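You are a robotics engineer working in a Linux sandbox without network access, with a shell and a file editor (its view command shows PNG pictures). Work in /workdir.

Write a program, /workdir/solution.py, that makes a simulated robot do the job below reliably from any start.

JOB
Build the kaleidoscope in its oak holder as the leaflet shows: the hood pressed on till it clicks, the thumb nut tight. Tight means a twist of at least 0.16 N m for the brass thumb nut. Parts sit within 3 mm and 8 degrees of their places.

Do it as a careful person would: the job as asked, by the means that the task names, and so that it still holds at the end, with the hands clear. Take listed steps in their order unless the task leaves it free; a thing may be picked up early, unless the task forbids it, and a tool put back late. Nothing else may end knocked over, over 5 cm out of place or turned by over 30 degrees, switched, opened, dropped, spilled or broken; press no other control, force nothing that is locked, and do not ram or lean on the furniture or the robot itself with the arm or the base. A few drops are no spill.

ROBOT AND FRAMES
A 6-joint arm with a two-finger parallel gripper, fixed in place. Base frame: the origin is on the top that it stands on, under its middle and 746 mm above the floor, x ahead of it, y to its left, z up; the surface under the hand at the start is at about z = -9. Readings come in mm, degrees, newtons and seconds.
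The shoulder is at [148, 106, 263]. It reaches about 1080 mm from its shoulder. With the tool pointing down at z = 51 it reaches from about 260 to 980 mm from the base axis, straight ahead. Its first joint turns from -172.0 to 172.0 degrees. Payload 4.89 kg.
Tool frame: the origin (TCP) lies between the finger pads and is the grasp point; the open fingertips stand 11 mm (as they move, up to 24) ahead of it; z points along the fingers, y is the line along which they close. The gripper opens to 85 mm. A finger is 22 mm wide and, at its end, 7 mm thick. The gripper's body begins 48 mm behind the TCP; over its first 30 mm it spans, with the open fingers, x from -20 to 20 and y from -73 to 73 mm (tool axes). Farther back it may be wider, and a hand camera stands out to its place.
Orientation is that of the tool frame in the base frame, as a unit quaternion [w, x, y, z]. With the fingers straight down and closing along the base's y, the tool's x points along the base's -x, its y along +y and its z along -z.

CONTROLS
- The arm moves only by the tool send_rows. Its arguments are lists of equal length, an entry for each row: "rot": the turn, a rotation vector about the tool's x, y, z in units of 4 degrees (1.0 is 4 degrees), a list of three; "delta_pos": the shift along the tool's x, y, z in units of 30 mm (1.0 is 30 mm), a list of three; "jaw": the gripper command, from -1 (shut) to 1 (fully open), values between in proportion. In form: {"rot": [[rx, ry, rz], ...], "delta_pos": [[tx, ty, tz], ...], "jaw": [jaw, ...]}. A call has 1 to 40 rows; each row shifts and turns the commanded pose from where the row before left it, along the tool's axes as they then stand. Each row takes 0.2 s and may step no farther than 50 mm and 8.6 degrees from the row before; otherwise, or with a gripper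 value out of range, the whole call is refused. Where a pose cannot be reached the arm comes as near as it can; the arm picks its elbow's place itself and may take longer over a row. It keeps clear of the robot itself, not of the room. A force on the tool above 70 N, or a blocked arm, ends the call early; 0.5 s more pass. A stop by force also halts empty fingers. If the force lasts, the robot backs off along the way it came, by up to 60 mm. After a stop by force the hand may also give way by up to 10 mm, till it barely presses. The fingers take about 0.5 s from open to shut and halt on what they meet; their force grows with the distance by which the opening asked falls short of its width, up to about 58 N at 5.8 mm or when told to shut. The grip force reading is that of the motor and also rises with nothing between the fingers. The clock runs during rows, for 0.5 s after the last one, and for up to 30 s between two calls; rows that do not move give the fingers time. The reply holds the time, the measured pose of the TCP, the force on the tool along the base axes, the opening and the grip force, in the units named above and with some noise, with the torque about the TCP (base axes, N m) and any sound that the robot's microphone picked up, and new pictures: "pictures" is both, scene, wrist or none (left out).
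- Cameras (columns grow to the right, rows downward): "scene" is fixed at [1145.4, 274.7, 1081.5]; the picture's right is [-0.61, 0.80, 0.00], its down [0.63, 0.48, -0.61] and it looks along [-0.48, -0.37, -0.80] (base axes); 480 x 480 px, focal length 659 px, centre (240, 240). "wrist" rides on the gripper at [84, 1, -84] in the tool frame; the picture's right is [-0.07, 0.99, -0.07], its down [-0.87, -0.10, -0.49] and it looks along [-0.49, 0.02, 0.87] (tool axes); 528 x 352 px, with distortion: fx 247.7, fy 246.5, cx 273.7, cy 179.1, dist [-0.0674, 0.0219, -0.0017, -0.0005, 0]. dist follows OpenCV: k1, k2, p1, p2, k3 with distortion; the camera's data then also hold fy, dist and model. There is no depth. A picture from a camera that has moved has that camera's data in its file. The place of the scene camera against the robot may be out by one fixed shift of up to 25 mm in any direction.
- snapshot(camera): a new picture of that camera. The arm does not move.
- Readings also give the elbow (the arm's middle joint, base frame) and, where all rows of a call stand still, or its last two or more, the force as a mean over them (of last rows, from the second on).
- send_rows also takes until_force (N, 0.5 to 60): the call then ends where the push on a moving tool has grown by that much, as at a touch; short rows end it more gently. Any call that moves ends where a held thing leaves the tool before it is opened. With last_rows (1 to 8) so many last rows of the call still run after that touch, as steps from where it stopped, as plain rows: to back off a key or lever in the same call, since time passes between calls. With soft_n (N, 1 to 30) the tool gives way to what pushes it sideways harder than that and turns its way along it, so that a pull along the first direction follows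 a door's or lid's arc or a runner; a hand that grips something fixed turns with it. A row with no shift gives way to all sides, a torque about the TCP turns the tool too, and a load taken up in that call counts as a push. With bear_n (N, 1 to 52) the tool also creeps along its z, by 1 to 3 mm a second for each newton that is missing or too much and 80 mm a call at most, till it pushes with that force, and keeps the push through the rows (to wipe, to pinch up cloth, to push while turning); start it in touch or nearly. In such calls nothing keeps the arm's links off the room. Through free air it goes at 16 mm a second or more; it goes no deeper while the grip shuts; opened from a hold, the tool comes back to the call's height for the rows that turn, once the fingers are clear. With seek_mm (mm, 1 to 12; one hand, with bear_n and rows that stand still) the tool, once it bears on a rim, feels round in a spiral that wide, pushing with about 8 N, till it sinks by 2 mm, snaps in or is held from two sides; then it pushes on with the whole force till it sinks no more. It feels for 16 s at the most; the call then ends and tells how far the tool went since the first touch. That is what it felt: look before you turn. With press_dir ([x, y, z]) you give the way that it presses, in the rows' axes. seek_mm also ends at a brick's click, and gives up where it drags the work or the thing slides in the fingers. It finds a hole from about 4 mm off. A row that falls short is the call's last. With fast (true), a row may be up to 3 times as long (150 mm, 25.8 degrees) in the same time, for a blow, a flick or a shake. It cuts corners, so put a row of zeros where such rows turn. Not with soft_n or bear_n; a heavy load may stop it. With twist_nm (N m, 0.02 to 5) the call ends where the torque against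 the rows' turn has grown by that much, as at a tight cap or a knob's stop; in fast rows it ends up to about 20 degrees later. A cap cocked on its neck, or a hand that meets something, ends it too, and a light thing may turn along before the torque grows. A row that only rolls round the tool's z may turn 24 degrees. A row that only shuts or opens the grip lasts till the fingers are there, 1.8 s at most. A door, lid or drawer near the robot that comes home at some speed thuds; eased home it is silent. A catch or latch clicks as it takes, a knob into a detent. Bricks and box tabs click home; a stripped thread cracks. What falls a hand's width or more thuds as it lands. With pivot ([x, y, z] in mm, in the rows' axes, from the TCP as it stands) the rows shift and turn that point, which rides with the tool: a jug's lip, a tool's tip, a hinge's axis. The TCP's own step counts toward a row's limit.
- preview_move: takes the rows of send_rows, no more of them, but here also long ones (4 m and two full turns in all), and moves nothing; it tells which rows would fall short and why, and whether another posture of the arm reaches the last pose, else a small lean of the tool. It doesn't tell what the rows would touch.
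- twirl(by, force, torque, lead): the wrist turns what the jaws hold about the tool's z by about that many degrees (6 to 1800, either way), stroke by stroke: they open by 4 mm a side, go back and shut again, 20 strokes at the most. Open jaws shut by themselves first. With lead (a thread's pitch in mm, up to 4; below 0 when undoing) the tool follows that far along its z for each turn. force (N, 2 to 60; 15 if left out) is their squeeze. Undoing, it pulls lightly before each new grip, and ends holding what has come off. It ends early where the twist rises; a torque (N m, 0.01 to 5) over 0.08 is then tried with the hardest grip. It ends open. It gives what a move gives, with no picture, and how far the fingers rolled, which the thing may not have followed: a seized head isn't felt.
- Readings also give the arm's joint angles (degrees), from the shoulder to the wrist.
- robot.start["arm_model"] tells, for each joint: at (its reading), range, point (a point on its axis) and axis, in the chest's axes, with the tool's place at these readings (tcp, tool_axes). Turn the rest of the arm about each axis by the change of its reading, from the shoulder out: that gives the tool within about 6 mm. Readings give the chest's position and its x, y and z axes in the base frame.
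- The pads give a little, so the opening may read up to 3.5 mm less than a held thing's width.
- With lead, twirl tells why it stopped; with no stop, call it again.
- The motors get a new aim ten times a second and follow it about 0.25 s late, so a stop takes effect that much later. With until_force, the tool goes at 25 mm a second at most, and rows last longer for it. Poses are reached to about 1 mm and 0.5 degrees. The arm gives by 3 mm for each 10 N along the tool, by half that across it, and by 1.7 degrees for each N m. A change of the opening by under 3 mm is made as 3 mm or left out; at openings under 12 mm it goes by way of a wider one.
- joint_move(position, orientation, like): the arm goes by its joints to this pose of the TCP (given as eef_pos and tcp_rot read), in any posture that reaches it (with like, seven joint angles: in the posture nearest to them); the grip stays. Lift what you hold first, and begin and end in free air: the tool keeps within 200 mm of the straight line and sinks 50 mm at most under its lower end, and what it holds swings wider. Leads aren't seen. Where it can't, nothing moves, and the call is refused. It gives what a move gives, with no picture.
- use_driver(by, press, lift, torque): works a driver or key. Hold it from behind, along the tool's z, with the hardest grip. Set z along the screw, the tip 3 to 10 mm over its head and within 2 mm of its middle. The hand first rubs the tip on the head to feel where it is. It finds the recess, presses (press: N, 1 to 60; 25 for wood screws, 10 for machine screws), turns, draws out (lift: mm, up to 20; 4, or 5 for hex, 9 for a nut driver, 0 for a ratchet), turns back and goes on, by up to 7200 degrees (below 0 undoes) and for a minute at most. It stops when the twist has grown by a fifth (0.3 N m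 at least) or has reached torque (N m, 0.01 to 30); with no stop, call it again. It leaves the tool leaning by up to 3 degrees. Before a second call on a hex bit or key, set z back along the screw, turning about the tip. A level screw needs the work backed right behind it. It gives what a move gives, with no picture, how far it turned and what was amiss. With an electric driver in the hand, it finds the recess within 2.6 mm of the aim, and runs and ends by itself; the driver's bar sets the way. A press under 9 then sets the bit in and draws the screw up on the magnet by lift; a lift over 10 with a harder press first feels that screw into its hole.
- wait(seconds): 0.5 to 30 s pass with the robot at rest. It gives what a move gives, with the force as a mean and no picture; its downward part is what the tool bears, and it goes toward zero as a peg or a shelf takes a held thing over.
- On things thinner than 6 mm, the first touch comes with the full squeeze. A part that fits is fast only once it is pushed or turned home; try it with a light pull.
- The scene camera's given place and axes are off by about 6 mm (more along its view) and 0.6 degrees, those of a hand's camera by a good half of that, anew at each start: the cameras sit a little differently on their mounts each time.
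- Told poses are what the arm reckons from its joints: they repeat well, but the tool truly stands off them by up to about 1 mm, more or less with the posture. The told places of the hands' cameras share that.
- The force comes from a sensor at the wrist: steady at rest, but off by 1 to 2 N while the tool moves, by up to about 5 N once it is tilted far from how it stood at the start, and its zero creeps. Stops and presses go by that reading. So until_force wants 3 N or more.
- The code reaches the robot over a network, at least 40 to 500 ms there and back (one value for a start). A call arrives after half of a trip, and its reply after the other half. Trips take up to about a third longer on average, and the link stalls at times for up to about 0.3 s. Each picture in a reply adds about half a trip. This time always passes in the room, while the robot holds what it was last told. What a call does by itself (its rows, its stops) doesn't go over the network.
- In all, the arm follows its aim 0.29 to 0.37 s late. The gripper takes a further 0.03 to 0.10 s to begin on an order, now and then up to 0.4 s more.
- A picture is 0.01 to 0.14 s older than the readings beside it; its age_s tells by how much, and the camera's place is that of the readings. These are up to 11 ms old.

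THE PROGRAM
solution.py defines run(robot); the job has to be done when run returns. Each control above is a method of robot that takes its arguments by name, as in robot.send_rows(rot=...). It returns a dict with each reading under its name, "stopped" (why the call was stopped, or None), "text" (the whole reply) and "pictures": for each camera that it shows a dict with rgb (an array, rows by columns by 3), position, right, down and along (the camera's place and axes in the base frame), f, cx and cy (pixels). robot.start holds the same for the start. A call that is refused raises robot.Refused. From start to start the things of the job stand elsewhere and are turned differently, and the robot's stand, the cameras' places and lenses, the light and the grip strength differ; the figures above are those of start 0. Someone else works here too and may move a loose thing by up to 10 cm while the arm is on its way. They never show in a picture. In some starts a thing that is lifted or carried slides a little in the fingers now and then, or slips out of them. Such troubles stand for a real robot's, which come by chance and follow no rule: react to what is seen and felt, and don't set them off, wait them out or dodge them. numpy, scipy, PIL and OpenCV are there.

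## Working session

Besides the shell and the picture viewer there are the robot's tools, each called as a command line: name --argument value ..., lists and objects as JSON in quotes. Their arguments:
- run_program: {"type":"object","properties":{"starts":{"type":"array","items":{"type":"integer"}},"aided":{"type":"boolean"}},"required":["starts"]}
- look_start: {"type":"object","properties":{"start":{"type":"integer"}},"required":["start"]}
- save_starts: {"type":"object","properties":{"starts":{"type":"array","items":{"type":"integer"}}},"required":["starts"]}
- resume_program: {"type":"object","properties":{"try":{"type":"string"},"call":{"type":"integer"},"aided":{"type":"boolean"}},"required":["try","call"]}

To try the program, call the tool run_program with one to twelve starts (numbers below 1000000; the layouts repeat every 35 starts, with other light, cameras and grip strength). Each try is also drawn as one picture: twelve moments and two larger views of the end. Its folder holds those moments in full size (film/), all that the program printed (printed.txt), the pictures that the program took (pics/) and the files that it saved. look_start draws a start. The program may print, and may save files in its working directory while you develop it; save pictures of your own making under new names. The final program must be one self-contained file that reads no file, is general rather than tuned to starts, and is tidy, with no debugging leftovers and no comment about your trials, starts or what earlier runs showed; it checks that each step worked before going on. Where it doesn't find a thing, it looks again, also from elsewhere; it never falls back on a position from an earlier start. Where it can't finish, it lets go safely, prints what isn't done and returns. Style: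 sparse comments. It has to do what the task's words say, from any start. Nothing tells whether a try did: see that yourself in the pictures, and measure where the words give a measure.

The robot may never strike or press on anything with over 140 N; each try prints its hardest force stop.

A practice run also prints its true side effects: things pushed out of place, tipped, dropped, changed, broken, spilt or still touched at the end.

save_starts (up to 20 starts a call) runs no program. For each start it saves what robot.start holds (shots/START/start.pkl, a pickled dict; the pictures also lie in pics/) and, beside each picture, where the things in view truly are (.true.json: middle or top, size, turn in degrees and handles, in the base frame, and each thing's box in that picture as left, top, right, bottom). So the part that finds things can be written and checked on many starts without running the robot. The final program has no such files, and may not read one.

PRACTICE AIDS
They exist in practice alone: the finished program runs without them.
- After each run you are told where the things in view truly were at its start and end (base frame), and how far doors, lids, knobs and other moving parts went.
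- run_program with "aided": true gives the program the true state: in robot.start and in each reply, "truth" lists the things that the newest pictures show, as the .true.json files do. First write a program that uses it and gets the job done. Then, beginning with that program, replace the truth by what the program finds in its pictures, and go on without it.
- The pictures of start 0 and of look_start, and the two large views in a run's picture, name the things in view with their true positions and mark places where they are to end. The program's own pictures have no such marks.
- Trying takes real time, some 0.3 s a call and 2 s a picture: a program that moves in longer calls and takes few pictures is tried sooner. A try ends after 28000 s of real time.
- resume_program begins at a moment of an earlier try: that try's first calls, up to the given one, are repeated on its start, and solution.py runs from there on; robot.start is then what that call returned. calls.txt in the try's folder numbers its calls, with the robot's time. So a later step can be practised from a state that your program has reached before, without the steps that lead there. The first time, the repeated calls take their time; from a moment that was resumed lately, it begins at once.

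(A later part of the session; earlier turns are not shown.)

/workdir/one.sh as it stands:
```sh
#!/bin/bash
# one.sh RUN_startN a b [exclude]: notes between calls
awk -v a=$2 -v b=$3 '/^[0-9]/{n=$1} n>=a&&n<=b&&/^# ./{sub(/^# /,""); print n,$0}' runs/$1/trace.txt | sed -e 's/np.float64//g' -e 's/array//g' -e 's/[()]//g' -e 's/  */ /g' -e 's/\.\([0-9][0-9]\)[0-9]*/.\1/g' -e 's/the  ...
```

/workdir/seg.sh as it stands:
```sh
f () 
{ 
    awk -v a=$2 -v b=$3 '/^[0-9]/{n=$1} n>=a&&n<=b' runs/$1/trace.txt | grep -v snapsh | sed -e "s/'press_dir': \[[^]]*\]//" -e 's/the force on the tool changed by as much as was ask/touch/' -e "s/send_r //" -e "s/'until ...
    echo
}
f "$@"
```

run_program --starts '[105,106,107,108,118,124,125,126,128,131]'

```text
start 105: the program ran to its end; ended at 1099 s after 508 calls; force stops 0; side effects: none; picture: runs/028_start105/film.png
truly, at the start (base frame, mm): mirror prism middle [631.0, -427.0, 60.0], turned -113.0 degrees; long brass sleeve middle [578.0, -185.0, 7.0], turned 113.0 degrees; blue glass wheel middle [351.0, -199.0, -1.0], turned -76.0 degrees; black spacer middle [707.0, -430.0, -4.0], turned -122.0 degrees; red glass wheel middle [417.0, -434.0, -1.0], turned 66.0 degrees; brass end hood middle [779.0, -156.0, 2.0], turned 125.0 degrees; brass thumb nut middle [623.0, -180.0, -2.0], turned -103.0 degrees; kaleidoscope barrel middle [506.0, -302.0, 103.0], turned 176.0 degrees; water cup middle [487.0, -106.0, 49.0], turned 158.0 degrees
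truly, at the end (base frame, mm): blue glass wheel middle [504.0, -338.0, 158.0], turned -112.0 degrees; red glass wheel middle [503.0, -339.0, 183.0], turned 47.0 degrees; brass end hood middle [512.0, -309.0, 137.0], turned 56.0 degrees; brass thumb nut middle [504.0, -339.0, 199.0], turned 46.0 degrees; kaleidoscope barrel middle [506.0, -306.0, 103.0], turned 176.0 degrees; kaleidoscope leaflet middle [481.0, -615.0, 123.0], turned 177.0 degrees; water cup middle [487.0, -106.0, 49.0], turned 158.0 degrees; pink glass lozenge middle [205.0, -416.0, 1.0], turned 138.0 degrees; purple glass petal middle [205.0, -304.0, 2.0], turned -157.0 degrees
With the red wheel: the red wheel is not there.
The kaleidoscope is built.

start 106: the program ran to its end; ended at 790 s after 548 calls; force stops 0; side effects: none; picture: runs/028_start106/film.png
truly, at the start (base frame, mm): mirror prism middle [764.0, -259.0, 75.0], turned 77.0 degrees; long brass sleeve middle [759.0, -308.0, 17.0], turned 55.0 degrees; blue glass wheel middle [583.0, -165.0, 9.0], turned -77.0 degrees; black spacer middle [764.0, -380.0, 5.0], turned 31.0 degrees; red glass wheel middle [522.0, -379.0, 9.0], turned 10.0 degrees; brass end hood middle [771.0, -136.0, 11.0], turned 92.0 degrees; brass thumb nut middle [909.0, -384.0, 8.0], turned 50.0 degrees; copper patina bottle middle [366.0, -262.0, 74.0], turned 147.0 degrees; kaleidoscope barrel middle [644.0, -324.0, 120.0], turned 174.0 degrees; orange glass petal middle [324.0, -178.0, 11.0], turned 157.0 degrees; purple glass petal middle [298.0, -340.0, 11.0], turned 152.0 degrees; pink glass lozenge middle [223.0, -275.0, 10.0], turned 162.0 degrees; teal glass lozenge middle [240.0, -155.0, 10.0], turned 176.0 degrees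; pink glass lozenge middle [280.0, -447.0, 10.0], turned 119.0 degrees; yellow glass petal middle [198.0, -406.0, 11.0], turned 175.0 degrees; kaleidoscope leaflet middle [595.0, -614.0, 128.0], turned 174.0 degrees
truly, at the end (base frame, mm): mirror prism middle [787.0, -315.0, 17.0], turned -21.0 degrees; long brass sleeve middle [746.0, -333.0, 7.0], turned 171.0 degrees; blue glass wheel middle [583.0, -165.0, 9.0], turned -77.0 degrees; red glass wheel middle [522.0, -379.0, 9.0], turned 10.0 degrees; brass end hood middle [771.0, -136.0, 11.0], turned 92.0 degrees; brass thumb nut middle [909.0, -384.0, 8.0], turned 50.0 degrees; grinder coolant bottle middle [936.0, -128.0, 74.0], turned 67.0 degrees; kaleidoscope barrel middle [644.0, -324.0, 120.0], turned 174.0 degrees; water cup middle [1102.0, -379.0, 57.0], turned -70.0 degrees
With the mirror prism: stopped in row 6: the held thing left the tool; the commanded pose is now the measured one.
With the mirror prism: there is no room for the hand.
With the mirror prism: there is no room for the hand.
With the mirror prism: there is no room for the hand.
With the mirror prism: there is no room for the hand.
With the mirror prism: there is no room for the hand.
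With the mirror prism: there is no room for the hand.
With the mirror prism: there is no room for the hand.
With the mirror prism: there is no room for the hand.
With the mirror prism: there is no room for the hand.
With the mirror prism: there is no room for the hand.
With the mirror prism: there is no room for the hand.
With the mirror prism: there is no room for the hand.
With the mirror prism: there is no room for the hand.
With the mirror prism: there is no room for the hand.
With the mirror prism: there is no room for the hand.
With the mirror prism: there is no room for the hand.
With the mirror prism: there is no room for the hand.
With the mirror prism: there is no room for the hand.
With the mirror prism: there is no room for the hand.
Stopped: the mirror prism could not be fitted. Not done: mirror prism, hood, sleeve, blue wheel, spacer, red wheel, thumb nut

start 107: the program ran to its end; ended at 1066 s after 548 calls; force stops 0; side effects: none; picture: runs/028_start107/film.png
truly, at the start (base frame, mm): mirror prism middle [832.0, -239.0, 63.0], turned 58.0 degrees; long brass sleeve middle [601.0, -318.0, 8.0], turned -104.0 degrees; blue glass wheel middle [452.0, -161.0, 1.0], turned -113.0 degrees; black spacer middle [776.0, -288.0, -3.0], turned 49.0 degrees; red glass wheel middle [491.0, -347.0, 1.0], turned 115.0 degrees; brass end hood middle [598.0, -90.0, 3.0], turned -7.0 degrees; brass thumb nut middle [771.0, -387.0, 0.0], turned 144.0 degrees; kaleidoscope barrel middle [584.0, -252.0, 107.0], turned -178.0 degrees; kaleidoscope leaflet middle [593.0, -529.0, 132.0], turned -178.0 degrees; copper patina bottle middle [732.0, -167.0, 67.0], turned -163.0 degrees; pink glass lozenge middle [276.0, -403.0, 2.0], turned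 139.0 degrees; purple glass petal middle [255.0, -314.0, 2.0], turned -125.0 degrees; orange glass petal middle [276.0, -215.0, 2.0], turned -128.0 degrees
truly, at the end (base frame, mm): blue glass wheel middle [585.0, -281.0, 164.0], turned -153.0 degrees; red glass wheel middle [585.0, -281.0, 190.0], turned 90.0 degrees; brass end hood middle [577.0, -254.0, 142.0], turned -58.0 degrees; brass thumb nut middle [585.0, -282.0, 206.0], turned 6.0 degrees; kaleidoscope barrel middle [583.0, -252.0, 107.0], turned -178.0 degrees; kaleidoscope leaflet middle [593.0, -529.0, 132.0], turned -178.0 degrees; copper patina bottle middle [732.0, -167.0, 67.0], turned -163.0 degrees; pink glass lozenge middle [276.0, -403.0, 2.0], turned 139.0 degrees
With the thumb nut: the thumb nut is not there.
The kaleidoscope is built.

start 108: the program ran to its end; ended at 1309 s after 562 calls; force stops 0; side effects: none; picture: runs/028_start108/film.png
truly, at the start (base frame, mm): mirror prism middle [659.0, -89.0, 64.0], turned -127.0 degrees; long brass sleeve middle [931.0, -227.0, 12.0], turned 13.0 degrees; blue glass wheel middle [474.0, -233.0, 4.0], turned 11.0 degrees; black spacer middle [543.0, -287.0, 1.0], turned -69.0 degrees; red glass wheel middle [470.0, -83.0, 4.0], turned -75.0 degrees; brass end hood middle [801.0, -122.0, 7.0], turned 36.0 degrees; brass thumb nut middle [708.0, -271.0, 3.0], turned 19.0 degrees; yellow glass petal middle [279.0, -368.0, 6.0], turned -135.0 degrees; pink glass lozenge middle [390.0, -356.0, 6.0], turned 147.0 degrees; rose window leaflet middle [144.0, -546.0, 133.0], turned -174.0 degrees; pink glass lozenge middle [299.0, -249.0, 6.0], turned -143.0 degrees; water cup middle [415.0, -550.0, 50.0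], turned 101.0 degrees; purple glass petal middle [392.0, -193.0, 6.0], turned -172.0 degrees; rose frame middle [114.0, -270.0, 7.0], turned -174.0 degrees; teal glass lozenge middle [278.0, -107.0, 6.0], turned 156.0 degrees
truly, at the end (base frame, mm): blue glass wheel middle [657.0, -214.0, 158.0], turned -15.0 degrees; red glass wheel middle [657.0, -214.0, 183.0], turned -130.0 degrees; brass end hood middle [647.0, -190.0, 137.0], turned -54.0 degrees; brass thumb nut middle [657.0, -215.0, 198.0], turned 47.0 degrees; kaleidoscope barrel middle [654.0, -188.0, 104.0], turned -173.0 degrees; kaleidoscope leaflet middle [708.0, -464.0, 133.0], turned -167.0 degrees; pink glass lozenge middle [390.0, -356.0, 6.0], turned 147.0 degrees; purple glass petal middle [392.0, -193.0, 6.0], turned -172.0 degrees
The kaleidoscope is built.

start 118: the program ran to its end; ended at 1574 s after 672 calls; force stops 0; side effects: none; picture: runs/028_start118/film.png
truly, at the start (base frame, mm): mirror prism middle [876.0, -354.0, 67.0], turned 139.0 degrees; long brass sleeve middle [975.0, -295.0, 10.0], turned 9.0 degrees; blue glass wheel middle [823.0, -194.0, 2.0], turned 106.0 degrees; black spacer middle [755.0, -442.0, -2.0], turned -136.0 degrees; red glass wheel middle [524.0, -386.0, 2.0], turned 120.0 degrees; brass end hood middle [622.0, -156.0, 4.0], turned 38.0 degrees; brass thumb nut middle [645.0, -311.0, 1.0], turned 173.0 degrees; orange glass petal middle [433.0, -221.0, 3.0], turned 171.0 degrees; teal glass lozenge middle [358.0, -224.0, 2.0], turned 164.0 degrees; purple glass petal middle [444.0, -327.0, 3.0], turned 130.0 degrees; pink glass lozenge middle [329.0, -353.0, 2.0], turned 152.0 degrees
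truly, at the end (base frame, mm): blue glass wheel middle [720.0, -386.0, 172.0], turned 43.0 degrees; red glass wheel middle [720.0, -387.0, 199.0], turned 85.0 degrees; brass end hood middle [716.0, -360.0, 149.0], turned -65.0 degrees; brass thumb nut middle [720.0, -387.0, 216.0], turned 76.0 degrees; kaleidoscope barrel middle [722.0, -359.0, 112.0], turned 175.0 degrees; kaleidoscope leaflet middle [631.0, -670.0, 122.0], turned 174.0 degrees; grinder coolant bottle middle [919.0, -489.0, 66.0], turned -139.0 degrees; pink glass lozenge middle [422.0, -430.0, 2.0], turned 166.0 degrees; purple glass petal middle [444.0, -327.0, 3.0], turned 130.0 degrees
With the spacer: stopped in row 9: the held thing left the tool; the commanded pose is now the measured one.
With the thumb nut: the thumb nut is no longer there.
The kaleidoscope is built.

start 124: the program ran to its end; ended at 1223 s after 587 calls; force stops 0; side effects: none; picture: runs/028_start124/film.png
truly, at the start (base frame, mm): mirror prism middle [826.0, -159.0, 67.0], turned -116.0 degrees; long brass sleeve middle [976.0, -300.0, 9.0], turned 154.0 degrees; blue glass wheel middle [569.0, -308.0, 1.0], turned 104.0 degrees; black spacer middle [834.0, -318.0, -3.0], turned -146.0 degrees; red glass wheel middle [491.0, -118.0, 1.0], turned -51.0 degrees; brass end hood middle [698.0, -66.0, 4.0], turned -116.0 degrees; brass thumb nut middle [882.0, -292.0, 0.0], turned 89.0 degrees; grinder coolant bottle middle [345.0, -50.0, 65.0], turned -111.0 degrees; water cup middle [744.0, 85.0, 49.0], turned -63.0 degrees
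truly, at the end (base frame, mm): blue glass wheel middle [723.0, -291.0, 173.0], turned 62.0 degrees; red glass wheel middle [723.0, -291.0, 201.0], turned -94.0 degrees; brass end hood middle [722.0, -251.0, 150.0], turned -178.0 degrees; brass thumb nut middle [723.0, -291.0, 218.0], turned 72.0 degrees; kaleidoscope barrel middle [722.0, -261.0, 113.0], turned -178.0 degrees; kaleidoscope leaflet middle [666.0, -551.0, 127.0], turned 178.0 degrees; pink glass lozenge middle [437.0, -348.0, 3.0], turned 141.0 degrees; purple glass petal middle [428.0, -262.0, 3.0], turned -150.0 degrees
The kaleidoscope is built.

start 125: the program ran to its end; ended at 1401 s after 556 calls; force stops 0; side effects: none; picture: runs/028_start125/film.png
truly, at the start (base frame, mm): mirror prism middle [448.0, -925.0, 69.0], turned -3.0 degrees; long brass sleeve middle [243.0, -757.0, 14.0], turned -25.0 degrees; blue glass wheel middle [381.0, -537.0, 6.0], turned 115.0 degrees; black spacer middle [87.0, -559.0, 2.0], turned -44.0 degrees; red glass wheel middle [284.0, -408.0, 6.0], turned 123.0 degrees; brass end hood middle [137.0, -756.0, 8.0], turned -58.0 degrees; brass thumb nut middle [558.0, -631.0, 5.0], turned -117.0 degrees
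truly, at the end (base frame, mm): blue glass wheel middle [231.0, -677.0, 170.0], turned 55.0 degrees; red glass wheel middle [230.0, -677.0, 196.0], turned 66.0 degrees; brass end hood middle [245.0, -651.0, 148.0], turned -103.0 degrees; brass thumb nut middle [230.0, -677.0, 213.0], turned 62.0 degrees; kaleidoscope barrel middle [252.0, -654.0, 113.0], turned 137.0 degrees; kaleidoscope leaflet middle [22.0, -900.0, 133.0], turned 138.0 degrees; water cup middle [443.0, -739.0, 56.0], turned -6.0 degrees; grinder coolant bottle middle [-136.0, -581.0, 73.0], turned 117.0 degrees; pink glass lozenge middle [-39.0, -521.0, 9.0], turned -179.0 degrees; purple glass petal middle [33.0, -458.0, 8.0], turned 159.0 degrees
The kaleidoscope is built.

start 126: the program ran to its end; ended at 44 s after 48 calls; force stops 0; side effects: none; picture: runs/028_start126/film.png
truly, at the start (base frame, mm): mirror prism middle [236.0, -844.0, 59.0], turned 105.0 degrees; long brass sleeve middle [328.0, -901.0, 13.0], turned -32.0 degrees; blue glass wheel middle [209.0, -510.0, 7.0], turned -135.0 degrees; black spacer middle [467.0, -804.0, 3.0], turned 60.0 degrees; red glass wheel middle [364.0, -598.0, 7.0], turned -77.0 degrees; brass end hood middle [134.0, -686.0, 9.0], turned -119.0 degrees; brass thumb nut middle [204.0, -776.0, 6.0], turned -56.0 degrees; kaleidoscope leaflet middle [-8.0, -826.0, 118.0], turned 130.0 degrees; pink glass lozenge middle [-71.0, -559.0, 9.0], turned 79.0 degrees; rose window leaflet middle [-360.0, -464.0, 118.0], turned 132.0 degrees; yellow glass petal middle [-138.0, -457.0, 9.0], turned 147.0 degrees
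truly, at the end (base frame, mm): mirror prism middle [236.0, -844.0, 59.0], turned 105.0 degrees; long brass sleeve middle [328.0, -901.0, 13.0], turned -32.0 degrees; blue glass wheel middle [209.0, -510.0, 7.0], turned -135.0 degrees; black spacer middle [467.0, -804.0, 3.0], turned 60.0 degrees; red glass wheel middle [364.0, -598.0, 7.0], turned -77.0 degrees; brass end hood middle [134.0, -686.0, 9.0], turned -119.0 degrees; brass thumb nut middle [204.0, -776.0, 6.0], turned -56.0 degrees; kaleidoscope leaflet middle [-8.0, -826.0, 118.0], turned 130.0 degrees; pink glass lozenge middle [-71.0, -559.0, 9.0], turned 79.0 degrees; rose window leaflet middle [-360.0, -464.0, 118.0], turned 132.0 degrees; yellow glass petal middle [-138.0, -457.0, 9.0], turned 147.0 degrees
solution.py:21: RuntimeWarning: invalid value encountered in divide
  return v / np.linalg.norm(v, axis=-1, keepdims=True)
Stopped: the barrel was not found. Not done: mirror prism, hood, sleeve, blue wheel, spacer, red wheel, thumb nut

start 128: the program ran to its end; ended at 1409 s after 673 calls; force stops 0; side effects: none; picture: runs/028_start128/film.png
truly, at the start (base frame, mm): mirror prism middle [858.0, -308.0, 66.0], turned -96.0 degrees; long brass sleeve middle [934.0, -162.0, 13.0], turned 137.0 degrees; blue glass wheel middle [621.0, -3.0, 5.0], turned -48.0 degrees; black spacer middle [854.0, -135.0, 1.0], turned -95.0 degrees; red glass wheel middle [651.0, -306.0, 5.0], turned 16.0 degrees; brass end hood middle [981.0, -252.0, 7.0], turned 98.0 degrees; brass thumb nut middle [829.0, 60.0, 4.0], turned -88.0 degrees; copper patina bottle middle [438.0, -25.0, 64.0], turned 175.0 degrees; teal glass lozenge middle [417.0, -97.0, 6.0], turned -157.0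 degrees
truly, at the end (base frame, mm): blue glass wheel middle [787.0, -210.0, 165.0], turned -156.0 degrees; red glass wheel middle [787.0, -210.0, 190.0], turned -65.0 degrees; brass end hood middle [779.0, -186.0, 143.0], turned -56.0 degrees; brass thumb nut middle [787.0, -211.0, 206.0], turned 160.0 degrees; kaleidoscope barrel middle [785.0, -184.0, 109.0], turned -176.0 degrees; kaleidoscope leaflet middle [809.0, -489.0, 132.0], turned -176.0 degrees; pink glass lozenge middle [545.0, -275.0, 6.0], turned 164.0 degrees; purple glass petal middle [552.0, -198.0, 6.0], turned -146.0 degrees; pink glass lozenge middle [487.0, -229.0, 6.0], turned -169.0 degrees; grinder coolant bottle middle [1083.0, -333.0, 64.0], turned 131.0 degrees; orange glass petal middle [523.0, -109.0, 6.0], turned -168.0 degrees
With the blue wheel: the blue wheel is not there.
With the blue wheel: stopped in row 4: the held thing left the tool; the commanded pose is now the measured one.
With the red wheel: stopped in row 4: the held thing left the tool; the commanded pose is now the measured one.
With the thumb nut: stopped in row 13: the held thing left the tool; the commanded pose is now the measured one.
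With the thumb nut: stopped in row 6: the held thing left the tool; the commanded pose is now the measured one.
The kaleidoscope is built.

start 131: the program ran to its end; ended at 1320 s after 593 calls; force stops 0; side effects: none; picture: runs/028_start131/film.png
truly, at the start (base frame, mm): mirror prism middle [884.0, -473.0, 72.0], turned 43.0 degrees; long brass sleeve middle [833.0, -123.0, 16.0], turned -75.0 degrees; blue glass wheel middle [654.0, -145.0, 8.0], turned -23.0 degrees; black spacer middle [836.0, -337.0, 5.0], turned 54.0 degrees; red glass wheel middle [462.0, -398.0, 8.0], turned -153.0 degrees; brass end hood middle [690.0, -255.0, 11.0], turned 175.0 degrees; brass thumb nut middle [775.0, -439.0, 7.0], turned 68.0 degrees; water cup middle [418.0, -125.0, 56.0], turned -108.0 degrees
truly, at the end (base frame, mm): blue glass wheel middle [638.0, -406.0, 174.0], turned -93.0 degrees; red glass wheel middle [638.0, -406.0, 201.0], turned 170.0 degrees; brass end hood middle [642.0, -368.0, 152.0], turned 173.0 degrees; brass thumb nut middle [638.0, -406.0, 218.0], turned -166.0 degrees; kaleidoscope barrel middle [641.0, -378.0, 116.0], turned 173.0 degrees; kaleidoscope leaflet middle [604.0, -703.0, 134.0], turned 173.0 degrees; pink glass lozenge middle [300.0, -505.0, 10.0], turned -157.0 degrees
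With the thumb nut: the thumb nut is not there.
The kaleidoscope is built.
```

```bash
cd /workdir; ./one.sh 028_start126 0 60; ./seg.sh 028_start126 0 48 150; ls runs/028_start126/pics | head -30
```

```text
2 route -0.66 [-0.31 1. -1.85]
3 route -1.06 [-0.31 1. -1.85]
4 route -0.56 [-0.31 1. -1.85]
5 route -0.01 [-0.31 1. -1.85]
7 route -1.62 [-0.23 1. -1.83]
8 route -0.35 [-0.23 1. -1.83]
9 route -0.55 [-0.23 1. -1.83]
10 calibrate 980 [ 0.22 0.23 0.83 -0.37 0.14 -0.13] 0.26
10 barrel [ 155.92, -687.03, 93.84], [0.81, 0.81, 0.69], 0.33
24 calibrate 1478 [18.6 18.29 1.79 -0.39 1.03 -0.94] 0.31
25 route -0.56 [-0.2 1. -1.8]
26 route -0.98 [-0.2 1. -1.8]
27 route -0.46 [-0.2 1. -1.8]
30 route -1.59 [-0.19 1. -1.8 ]
31 route -0.32 [-0.19 1. -1.8 ]
32 route -0.53 [-0.19 1. -1.8 ]
33 calibrate 1134 [ 19.14 14.59 -11.07 -1.3 -0.49 -0.91] 0.29
47 calibrate 1158 [ 6.46 2.26 -0.21 -2.34 -0.33 -0.11] 0.31
47 barrel None
1 3  1.4 [-167.2, -757.8, 301.8] F [0.0, -0.3, 0.1] T [0.04, -0.01, -0.01] o 85.1 0.2  
# route -0.6643013674460647 [-0.31  1.   -1.85]
# route -1.0636279710275987 [-0.31  1.   -1.85]
# route -0.5623242596663317 [-0.31  1.   -1.85]
# route -0.013719306893112087 [-0.31  1.   -1.85]
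6 34 {7} 4.6 [-169.6, -758.9, 302.1] F [-0.6, -0.8, 0.0] T [0.13, -0.09, -0.02] o 85.1 0.0 stopped in row 2: touche 
# route -1.6247137164682934 [-0.23  1.   -1.83]
# route -0.35325530876024186 [-0.23  1.   -1.83]
# route -0.5578720039894123 [-0.23  1.   -1.83]
# calibrate 980 [ 0.22  0.23  0.83 -0.37  0.14 -0.13] 0.26424249571323066
# barrel (array([ 155.92, -687.03,   93.84]), array([0.81, 0.81, 0.69]), 0.3382279197484511)
11 34 {7} 8.3 [-169.8, -759.3, 302.0] F [0.7, 0.5, 0.6] T [-0.04, 0.09, -0.11] o 85.1 0.1 stopped in row 2: touche 
13 33 {7} 10.1 [-169.9, -759.2, 302.4] F [0.1, 0.3, 0.8] T [-0.03, 0.04, -0.14] o 85.1 0.1 stopped in row 2: touche 
15 32 {7} 11.8 [-169.9, -760.0, 302.2] F [0.9, 1.7, 0.6] T [-0.15, 0.13, -0.22] o 85.1 0.1 stopped in row 2: touche 
17 31 {7} 13.6 [-170.1, -759.3, 302.1] F [-0.3, -0.5, -0.4] T [0.08, -0.05, -0.03] o 85.1 0.0 stopped in row 2: touche 
19 29 {7} 15.3 [-169.9, -759.1, 302.8] F [-0.5, -0.9, 0.4] T [0.13, -0.06, -0.03] o 85.1 0.1 stopped in row 2: touche 
21 34 {7} 17.1 [-169.8, -759.5, 302.0] F [-0.4, -0.4, 0.2] T [0.08, -0.05, -0.05] o 85.1 0.1 stopped in row 2: touche 
23 33 {7} 18.9 [-170.1, -759.5, 302.1] F [0.4, 0.5, 0.5] T [-0.03, 0.08, -0.14] o 85.1 0.1 stopped in row 2: touche 
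# calibrate 1478 [18.6  18.29  1.79 -0.39  1.03 -0.94] 0.31020227768254155
# route -0.5613808910156493 [-0.2  1.  -1.8]
# route -0.9847695966399896 [-0.2  1.  -1.8]
# route -0.46876230884905207 [-0.2  1.  -1.8]
29 29 {7} 23.8 [-169.8, -759.6, 302.1] F [-0.6, -0.5, 0.2] T [0.1, -0.08, -0.02] o 85.1 0.0 stopped in row 2: touche 
# route -1.597964885961997 [-0.19  1.   -1.8 ]
# route -0.32104103370822323 [-0.19  1.   -1.8 ]
# route -0.5371871791169942 [-0.19  1.   -1.8 ]
# calibrate 1134 [ 19.14  14.59 -11.07  -1.3   -0.49  -0.91] 0.29982875031942113
34 34 {7} 28.6 [-170.7, -759.7, 301.7] F [0.5, -0.7, -0.6] T [0.12, 0.06, -0.01] o 85.1 0.1 stopped in row 2: touche 
36 33 {7} 30.4 [-169.3, -760.0, 302.5] F [1.1, 1.6, 0.9] T [-0.18, 0.19, -0.17] o 85.1 0.1 stopped in row 2: touche 
38 32 {7} 32.1 [-170.0, -759.3, 302.5] F [0.0, 0.6, 0.1] T [-0.06, -0.03, -0.06] o 85.1 0.2 stopped in row 2: touche 
40 31 {7} 33.9 [-170.2, -759.5, 301.6] F [0.1, 0.9, -0.5] T [-0.06, -0.05, -0.23] o 85.1 0.1 stopped in row 2: touche 
42 29 {7} 35.7 [-170.0, -759.4, 302.1] F [0.4, 1.4, 0.6] T [-0.11, 0.02, -0.21] o 85.1 0.1 stopped in row 2: touche 
44 34 {7} 37.5 [-171.0, -760.1, 302.9] F [1.0, 0.1, 0.7] T [0.0, 0.14, -0.09] o 85.1 0.0 stopped in row 2: touche 
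46 33 {7} 39.3 [-171.1, -760.2, 302.9] F [1.4, 1.6, 0.7] T [-0.14, 0.23, -0.21] o 85.1 0.0 stopped in row 2: touche 
# calibrate 1158 [ 6.46  2.26 -0.21 -2.34 -0.33 -0.11] 0.312829590585139
# barrel None
48 4 {7} 43.8 [-170.0, -759.6, 305.5] F [1.0, 2.9, 0.4] T [-0.29, 0.1, -0.3] o 85.1 0.1 stopped in row 2: touche 

000_scene.json
000_scene.png
000_wrist.json
000_wrist.png
002_scene.json
002_scene.png
003_wrist.json
003_wrist.png
004_wrist.json
004_wrist.png
005_wrist.json
005_wrist.png
007_wrist.json
007_wrist.png
008_wrist.json
008_wrist.png
009_wrist.json
009_wrist.png
010_wrist.json
010_wrist.png
013_wrist.json
013_wrist.png
015_wrist.json
015_wrist.png
017_wrist.json
017_wrist.png
020_wrist.json
020_wrist.png
022_wrist.json
022_wrist.png
```

View /workdir/runs/028_start126/film.png

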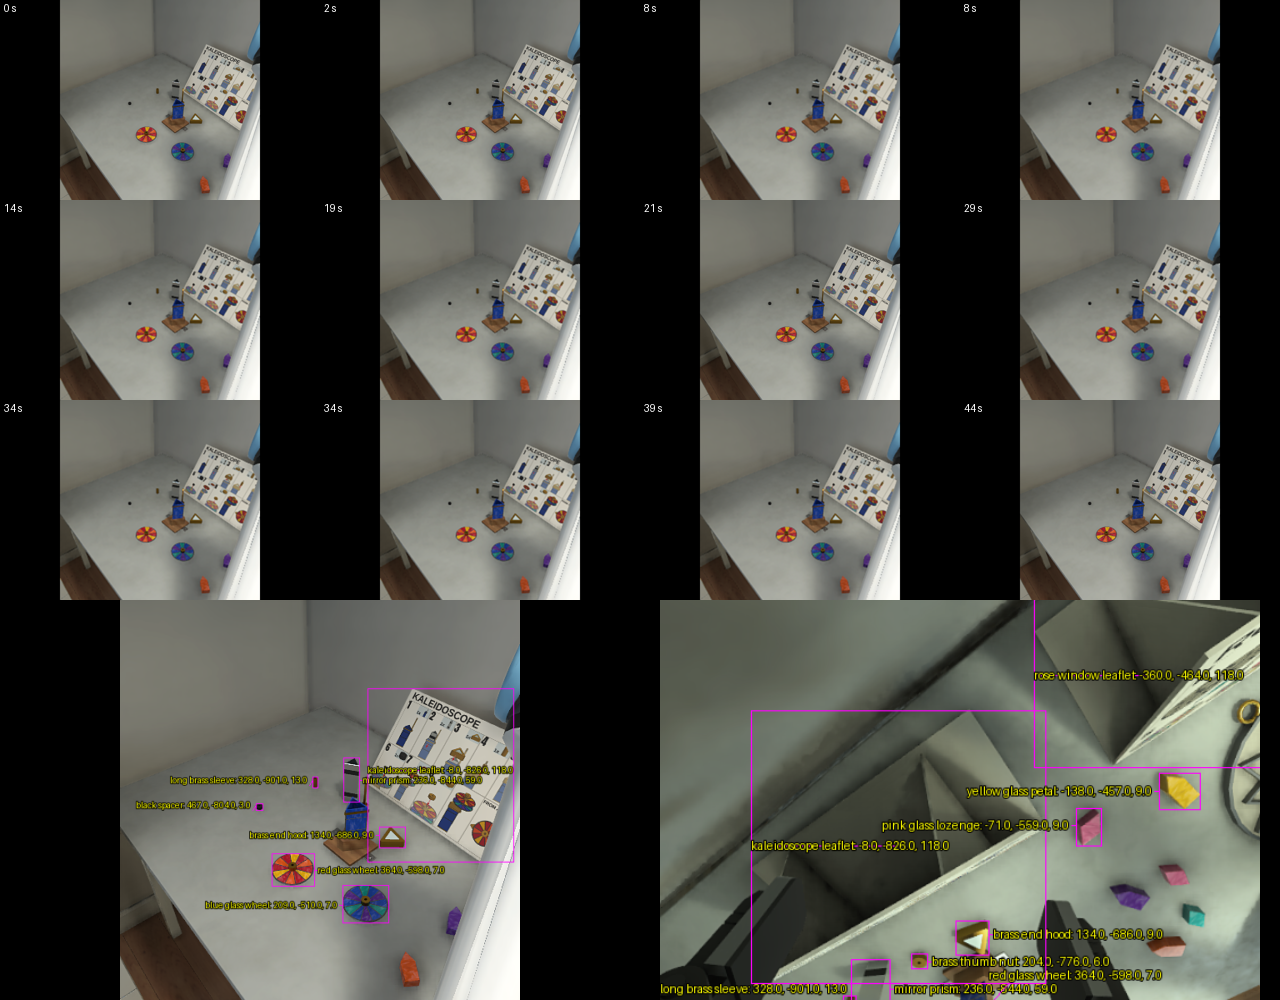

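```bash
cd /workdir && python3 - <<'P'
import pickle, numpy as np
L=pickle.load(open('runs/028_start126/log.pkl','rb'))
print(type(L), len(L))
for i in (0,1,6,11,48):
    try:
        n,kw,r=L[i]
    except Exception as e:
        print(i,e); continue
    print(i,n,{k:(v if k not in('rot','delta_pos','jaw') else np.round(v[:4],2).tolist()) for k,v in kw.items()})
    print(r.get('text','')[:900])
P
cat runs/028_start126/pics/000_scene.json; cat src/10*
```

```text
<class 'list'> 49
0 start {}
time_s: 0.0
eef_pos: [-167.0, -757.9, 301.9]
tcp_rot: [0.0, -0.001, 1.0, 0.0]
ft_force: [0.0, 0.0, 0.0]
wrist_torque: [0.0, 0.0, 0.0]
opening: 85.1
grasp_force: 0.1
joint angles: [-116.4, 42.8, 0.0, 51.7, 94.5, 90.0, -116.5]
elbow: [-62.0, -262.2, 575.0]
chest position: [-0.1, 0.0, 262.9]
chest axes: [[1.0, 0.0004, 0.0], [-0.0004, 1.0, 0.0], [0.0, 0.0, 1.0]]
1 send_rows {'rot': [[0.0, 0.0, 0.0], [0.0, 0.0, 0.0], [0.0, 0.0, 0.0]], 'delta_pos': [[0.0, 0.0, 0.0], [0.0, 0.0, 0.0], [0.0, 0.0, 0.0]], 'jaw': [1.0, 1.0, 1.0]}
time_s: 1.4
eef_pos: [-167.2, -757.8, 301.8]
tcp_rot: [0.0, -0.001, 1.0, 0.0]
ft_force: [0.0, -0.3, 0.1]
mean force: [-0.02, -0.11, 0.08]
wrist_torque: [0.04, -0.01, -0.01]
opening: 85.1
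grasp_force: 0.2
joint angles: [-116.4, 42.8, 0.0, 51.7, 94.5, 90.0, -116.5]
elbow: [-62.0, -262.2, 575.0]
joints allow a turn about the tool's z of: [290.0, -50.0]
chest position: [-0.1, 0.0, 262.9]
chest axes: [[1.0, 0.0, 0.0], [0.0, 1.0, 0.0], [0.0, 0.0, 1.0]]
6 send_rows {'rot': [[-0.0, -0.0, -0.0], [0.0, 0.0, 0.0], [0.0, 0.0, 0.0], [0.0, 0.0, 0.0]], 'delta_pos': [[0.0, 0.0, 0.0], [0.43, -0.25, -0.0], [0.43, -0.25, -0.0], [-0.0, 0.0, -0.6]], 'jaw': [1.0, 1.0, 1.0, 1.0], 'until_force': 7}
time_s: 4.6
eef_pos: [-169.6, -758.9, 302.1]
tcp_rot: [-0.002, 0.001, 1.0, -0.002]
ft_force: [-0.6, -0.8, 0.0]
wrist_torque: [0.13, -0.09, -0.02]
opening: 85.1
grasp_force: 0.0
joint angles: [-116.5, 43.0, 0.0, 51.5, 94.7, 90.1, -116.4]
elbow: [-63.1, -262.1, 574.1]
joints allow a turn about the tool's z of: [290.0, -50.0]
chest position: [-0.1, 0.0, 262.9]
chest axes: [[1.0, -0.0001, 0.0], [0.0001, 1.0, 0.0], [0.0, 0.0, 1.0]]
stopped in row 2: the force on the tool changed by as much as was asked; the commanded pose now lies on the row's line, as far along as the tool got
11 send_rows {'rot': [[-0.06, 0.0, -0.0], [0.0, 0.0, 0.0], [0.0, 0.0, 0.0], [0.0, 0.0, 0.0]], 'delta_pos': [[0.0, 0.0, 0.0], [0.43, -0.25, 0.0], [0.43, -0.25, 0.0], [0.0, 0.0, -0.46]], 'jaw': [1.0, 1.0, 1.0, 1.0], 'until_force': 7}
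time_s: 8.3
eef_pos: [-169.8, -759.3, 302.0]
tcp_rot: [-0.002, 0.0, 1.0, -0.002]
ft_force: [0.7, 0.5, 0.6]
wrist_torque: [-0.04, 0.09, -0.11]
opening: 85.1
grasp_force: 0.1
joint angles: [-116.5, 43.1, 0.0, 51.3, 94.6, 90.1, -116.5]
elbow: [-63.0, -262.9, 572.9]
joints allow a turn about the tool's z of: [290.0, -50.0]
chest position: [-0.1, 0.0, 262.9]
chest axes: [[1.0, 0.0, 0.0], [0.0, 1.0, 0.0], [0.0, 0.0, 1.0]]
stopped in row 2: the force on the tool changed by as much as was asked; the commanded pose now lies on the row's line, as far along as the tool got
48 send_rows {'rot': [[-0.0, 0.0, -0.0], [0.0, 0.0, 0.0], [0.0, 0.0, 0.0], [0.0, 0.0, 0.0]], 'delta_pos': [[0.0, 0.0, 0.0], [0.01, 0.0, -0.62], [0.01, 0.0, -0.62], [0.0, 0.0, 0.0]], 'jaw': [1.0, 1.0, 1.0, 1.0], 'until_force': 7}
time_s: 43.8
eef_pos: [-170.0, -759.6, 305.5]
tcp_rot: [-0.004, 0.005, 1.0, 0.003]
ft_force: [1.0, 2.9, 0.4]
wrist_torque: [-0.29, 0.1, -0.3]
opening: 85.1
grasp_force: 0.1
joint angles: [-116.4, 43.3, 0.0, 50.2, 93.5, 90.5, -115.8]
elbow: [-63.0, -264.0, 571.8]
joints allow a turn about the tool's z of: [290.0, -50.0]
chest position: [-0.1, 0.0, 262.9]
chest axes: [[1.0, 0.0, 0.0], [0.0, 1.0, 0.0], [0.0, 0.0, 1.0]]
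stopped in row 2: the force on the tool changed by as much as was asked; the commanded pose now lies on the row's line, as far along as the tool got
{"position": [290.4, 32.0, 713.9], "right": [-0.9997, -0.0225, 0.0], "down": [-0.014, 0.6234, -0.7817], "along": [0.0176, -0.7815, -0.6236], "f": 517.0, "cx": 240.0, "cy": 240.0, "age_s": 0.058}# ---------------------------------------------------------------- cameras

# Middle and half width of the hue, and the least saturation.
HUES = {"brass": (42, 12, 0.45), "oak": (27, 10, 0.35), "blue": (231, 16, 0.4),
        "cool": (228, 62, 0.3), "warm": (18, 42, 0.3), "red": (2, 20, 0.4)}


class Mount:
    """Error of a camera's told pose, in the camera's own axes."""

    def __init__(self, error=(0.0,) * 6):
        self.set(error)

    def set(self, error):
        self.error = np.array(error, float)
        self.shift, self.turn = self.error[:3], turn(self.error[3:])


class View:
    def __init__(self, picture, mount):
        self.mount = mount
        self.rgb = np.ascontiguousarray(picture["rgb"], np.uint8)
        self.size = np.array(self.rgb.shape[1::-1])
        self.told_place = np.array(picture["position"], float)
        u, _, vt = np.linalg.svd(np.column_stack([picture[k] for k in ("right", "down", "along")]))
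        self.told_axes = u @ vt
        self.focal = np.array([picture["f"], picture.get("fy", picture["f"])], float)
        self.centre = np.array([picture["cx"], picture["cy"]], float) - PIXEL
        self.dist = np.array(picture.get("dist", np.zeros(5)), float)
        self.clear = np.ones(self.rgb.shape[:2], np.uint8)
        self.hand = None
        self._tints = {}

    @cached_property
    def image(self):
        """The picture, balanced so that its grey areas are a neutral mid grey."""
        colours = self.rgb[::4, ::4][self.clear[::4, ::4] > 0] + 1.0
        grey = np.ones(3)
        for share in (70, 50):
            vividness = np.ptp(np.log(colours / grey), axis=1)
            grey = np.median(colours[vividness <= np.percentile(vividness, share)], 0)
        return self.rgb * (120 / grey).astype(np.float32)

    def tint(self, name):
        """How much each pixel looks like the named material, from 0 to 1."""
        if name not in self._tints:
            hue, saturation, value = cv2.split(cv2.cvtColor(cv2.GaussianBlur(self.image, (0, 0), 0.6),
                                                            cv2.COLOR_RGB2HSV))
            if name == "black":
                self._tints[name] = ramp(value / (cv2.medianBlur(np.uint8(value.clip(1, 255)), 61)), 0.75, 0.5) \
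                    * ramp(saturation * value, 22, 12)
            else:
                middle, half, vivid = HUES[name]
                self._tints[name] = ramp(np.abs(wrap(hue - middle)), half + 3, half - 3) \
                    * ramp(saturation, vivid - 0.1, vivid + 0.1) * ramp(saturation * value, 10, 22)
        return self._tints[name]

    @property
    def place(self):
        return self.told_place + self.told_axes @ self.mount.shift

    @property
    def axes(self):
        return self.told_axes @ self.mount.turn

    def project(self, points):
        c = (np.asarray(points, float) - self.place) @ self.axes
        depth = np.maximum(c[..., 2], 1.0)
        x, y = c[..., 0] / depth, c[..., 1] / depth
        k1, k2, p1, p2, k3 = self.dist
        r2 = np.minimum(x * x + y * y, 4.0)
        gain = 1 + r2 * (k1 + r2 * (k2 + r2 * k3)) + 2 * (p1 * np.clip(y, -2, 2) + p2 * np.clip(x, -2, 2))
        return np.stack([x * gain + p2 * r2, y * gain + p1 * r2], -1) * self.focal + self.centre

    def straighten(self, pixels):
        flat = ((np.asarray(pixels, float) - self.centre) / self.focal).reshape(-1, 1, 2)
        flat = cv2.undistortPointsIter(flat, np.eye(3), self.dist, None, None, (1, 20, 0))[:, 0]
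        return np.column_stack([flat, np.ones(len(flat))])

    def rays(self, pixels):
        return unit(self.straighten(pixels) @ self.axes.T)

    def on_plane(self, pixels, z):
        rays = self.rays(pixels)
        return self.place + rays * ((z - self.place[2]) / np.minimum(rays[:, 2], -0.02))[:, None]

    def sees(self, pixels):
        return sample(self.clear, pixels, cv2.INTER_NEAREST) > 0


def sample(image, pixels, mode=cv2.INTER_LINEAR):
    pixels = np.clip(np.asarray(pixels, np.float32), -1e4, 1e4)
    shape = pixels.shape[:-1]
    if not pixels.size:
        return np.zeros(shape + image.shape[2:], image.dtype)
    grid = pixels.reshape(-1, shape[-1] if shape else 1, 2)
    return cv2.remap(image, grid, None, mode).reshape(shape + image.shape[2:])


def meeting_points(origins, rays, groups):
    """For each group of rays, the point nearest to them all."""
    across = np.eye(3) - rays[:, :, None] * rays[:, None, :]
    a = np.zeros((groups.max() + 1, 3, 3)) + 1e-9 * np.eye(3)
    b = np.zeros((groups.max() + 1, 3, 1))
    np.add.at(a, groups, across)
    np.add.at(b, groups, across @ origins[:, :, None])
    return np.linalg.solve(a, b)[..., 0]


def feature_tracks(views):
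    """Features seen in several views: view index, camera-frame ray and track of each sighting."""
    sift = cv2.SIFT_create(900, contrastThreshold=0.015, enable_precise_upscale=True)
    found = []
    for view in views:
        points, looks = sift.detectAndCompute(cv2.cvtColor(view.rgb, cv2.COLOR_RGB2GRAY), view.clear)
        found.append((view.straighten([p.pt for p in points]), looks) if len(points) > 1
                     else (np.zeros((0, 3)), None))
    first = np.cumsum([0] + [len(rays) for rays, _ in found])
    links = [np.zeros((0, 2), int)]
    for i, j in itertools.combinations(range(len(views)), 2):
        if found[i][1] is None or found[j][1] is None:
            continue
        pairs = np.array([(a.queryIdx, a.trainIdx)
                          for a, b in cv2.BFMatcher().knnMatch(found[i][1], found[j][1], k=2)
                          if a.distance < 0.75 * b.distance], int).reshape(-1, 2)
        a = unit(found[i][0][pairs[:, 0]] @ views[i].axes.T)
        b = unit(found[j][0][pairs[:, 1]] @ views[j].axes.T)
        off_plane = np.sum(unit(np.cross(views[j].place - views[i].place, a)) * b, 1)
        links.append(pairs[np.abs(off_plane) < 0.045] + first[[i, j]])
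    links = np.concatenate(links)
    graph = coo_matrix((np.ones(len(links)), links.T), (first[-1], first[-1]))
    track = connected_components(graph, directed=False)[1]
    return np.repeat(np.arange(len(views)), np.diff(first)), np.concatenate([f[0] for f in found]), track


def calibrate(views, mount):
    """Sets the hand camera's mount so that the views agree."""
    index, seen, track = feature_tracks(views)
    keep = np.bincount(track)[track] >= 3

    def misses(error):
        mount.set(error)
        places = np.array([v.place for v in views])[index[keep]]
        axes = np.array([v.axes for v in views])[index[keep]]
        groups = np.unique(track[keep], return_inverse=True)[1]
        points = meeting_points(places, unit(np.einsum("nij,nj->ni", axes, seen[keep])), groups)
        local = np.einsum("nji,nj->ni", axes, points[groups] - places)
        return (local[:, :2] / np.maximum(local[:, 2:], 1) - seen[keep, :2]) * views[0].focal

    def cost(error):
        return np.concatenate([misses(error).ravel(), error / [6, 6, 6, 1, 1, 1]])

    candidates = keep.copy()
    for limit in (12.0, 2.5, 1.2) if keep.any() else ():
        keep = candidates.copy()
        wrong = np.linalg.norm(misses(mount.error), axis=1) > limit
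        keep &= ~np.isin(track, track[keep][wrong])
        if keep.sum() >= 20:
            mount.set(least_squares(cost, mount.error, loss="soft_l1", f_scale=0.4).x)
    note("calibrate", keep.sum(), mount.error, np.sqrt(np.mean(misses(mount.error) ** 2)))
```

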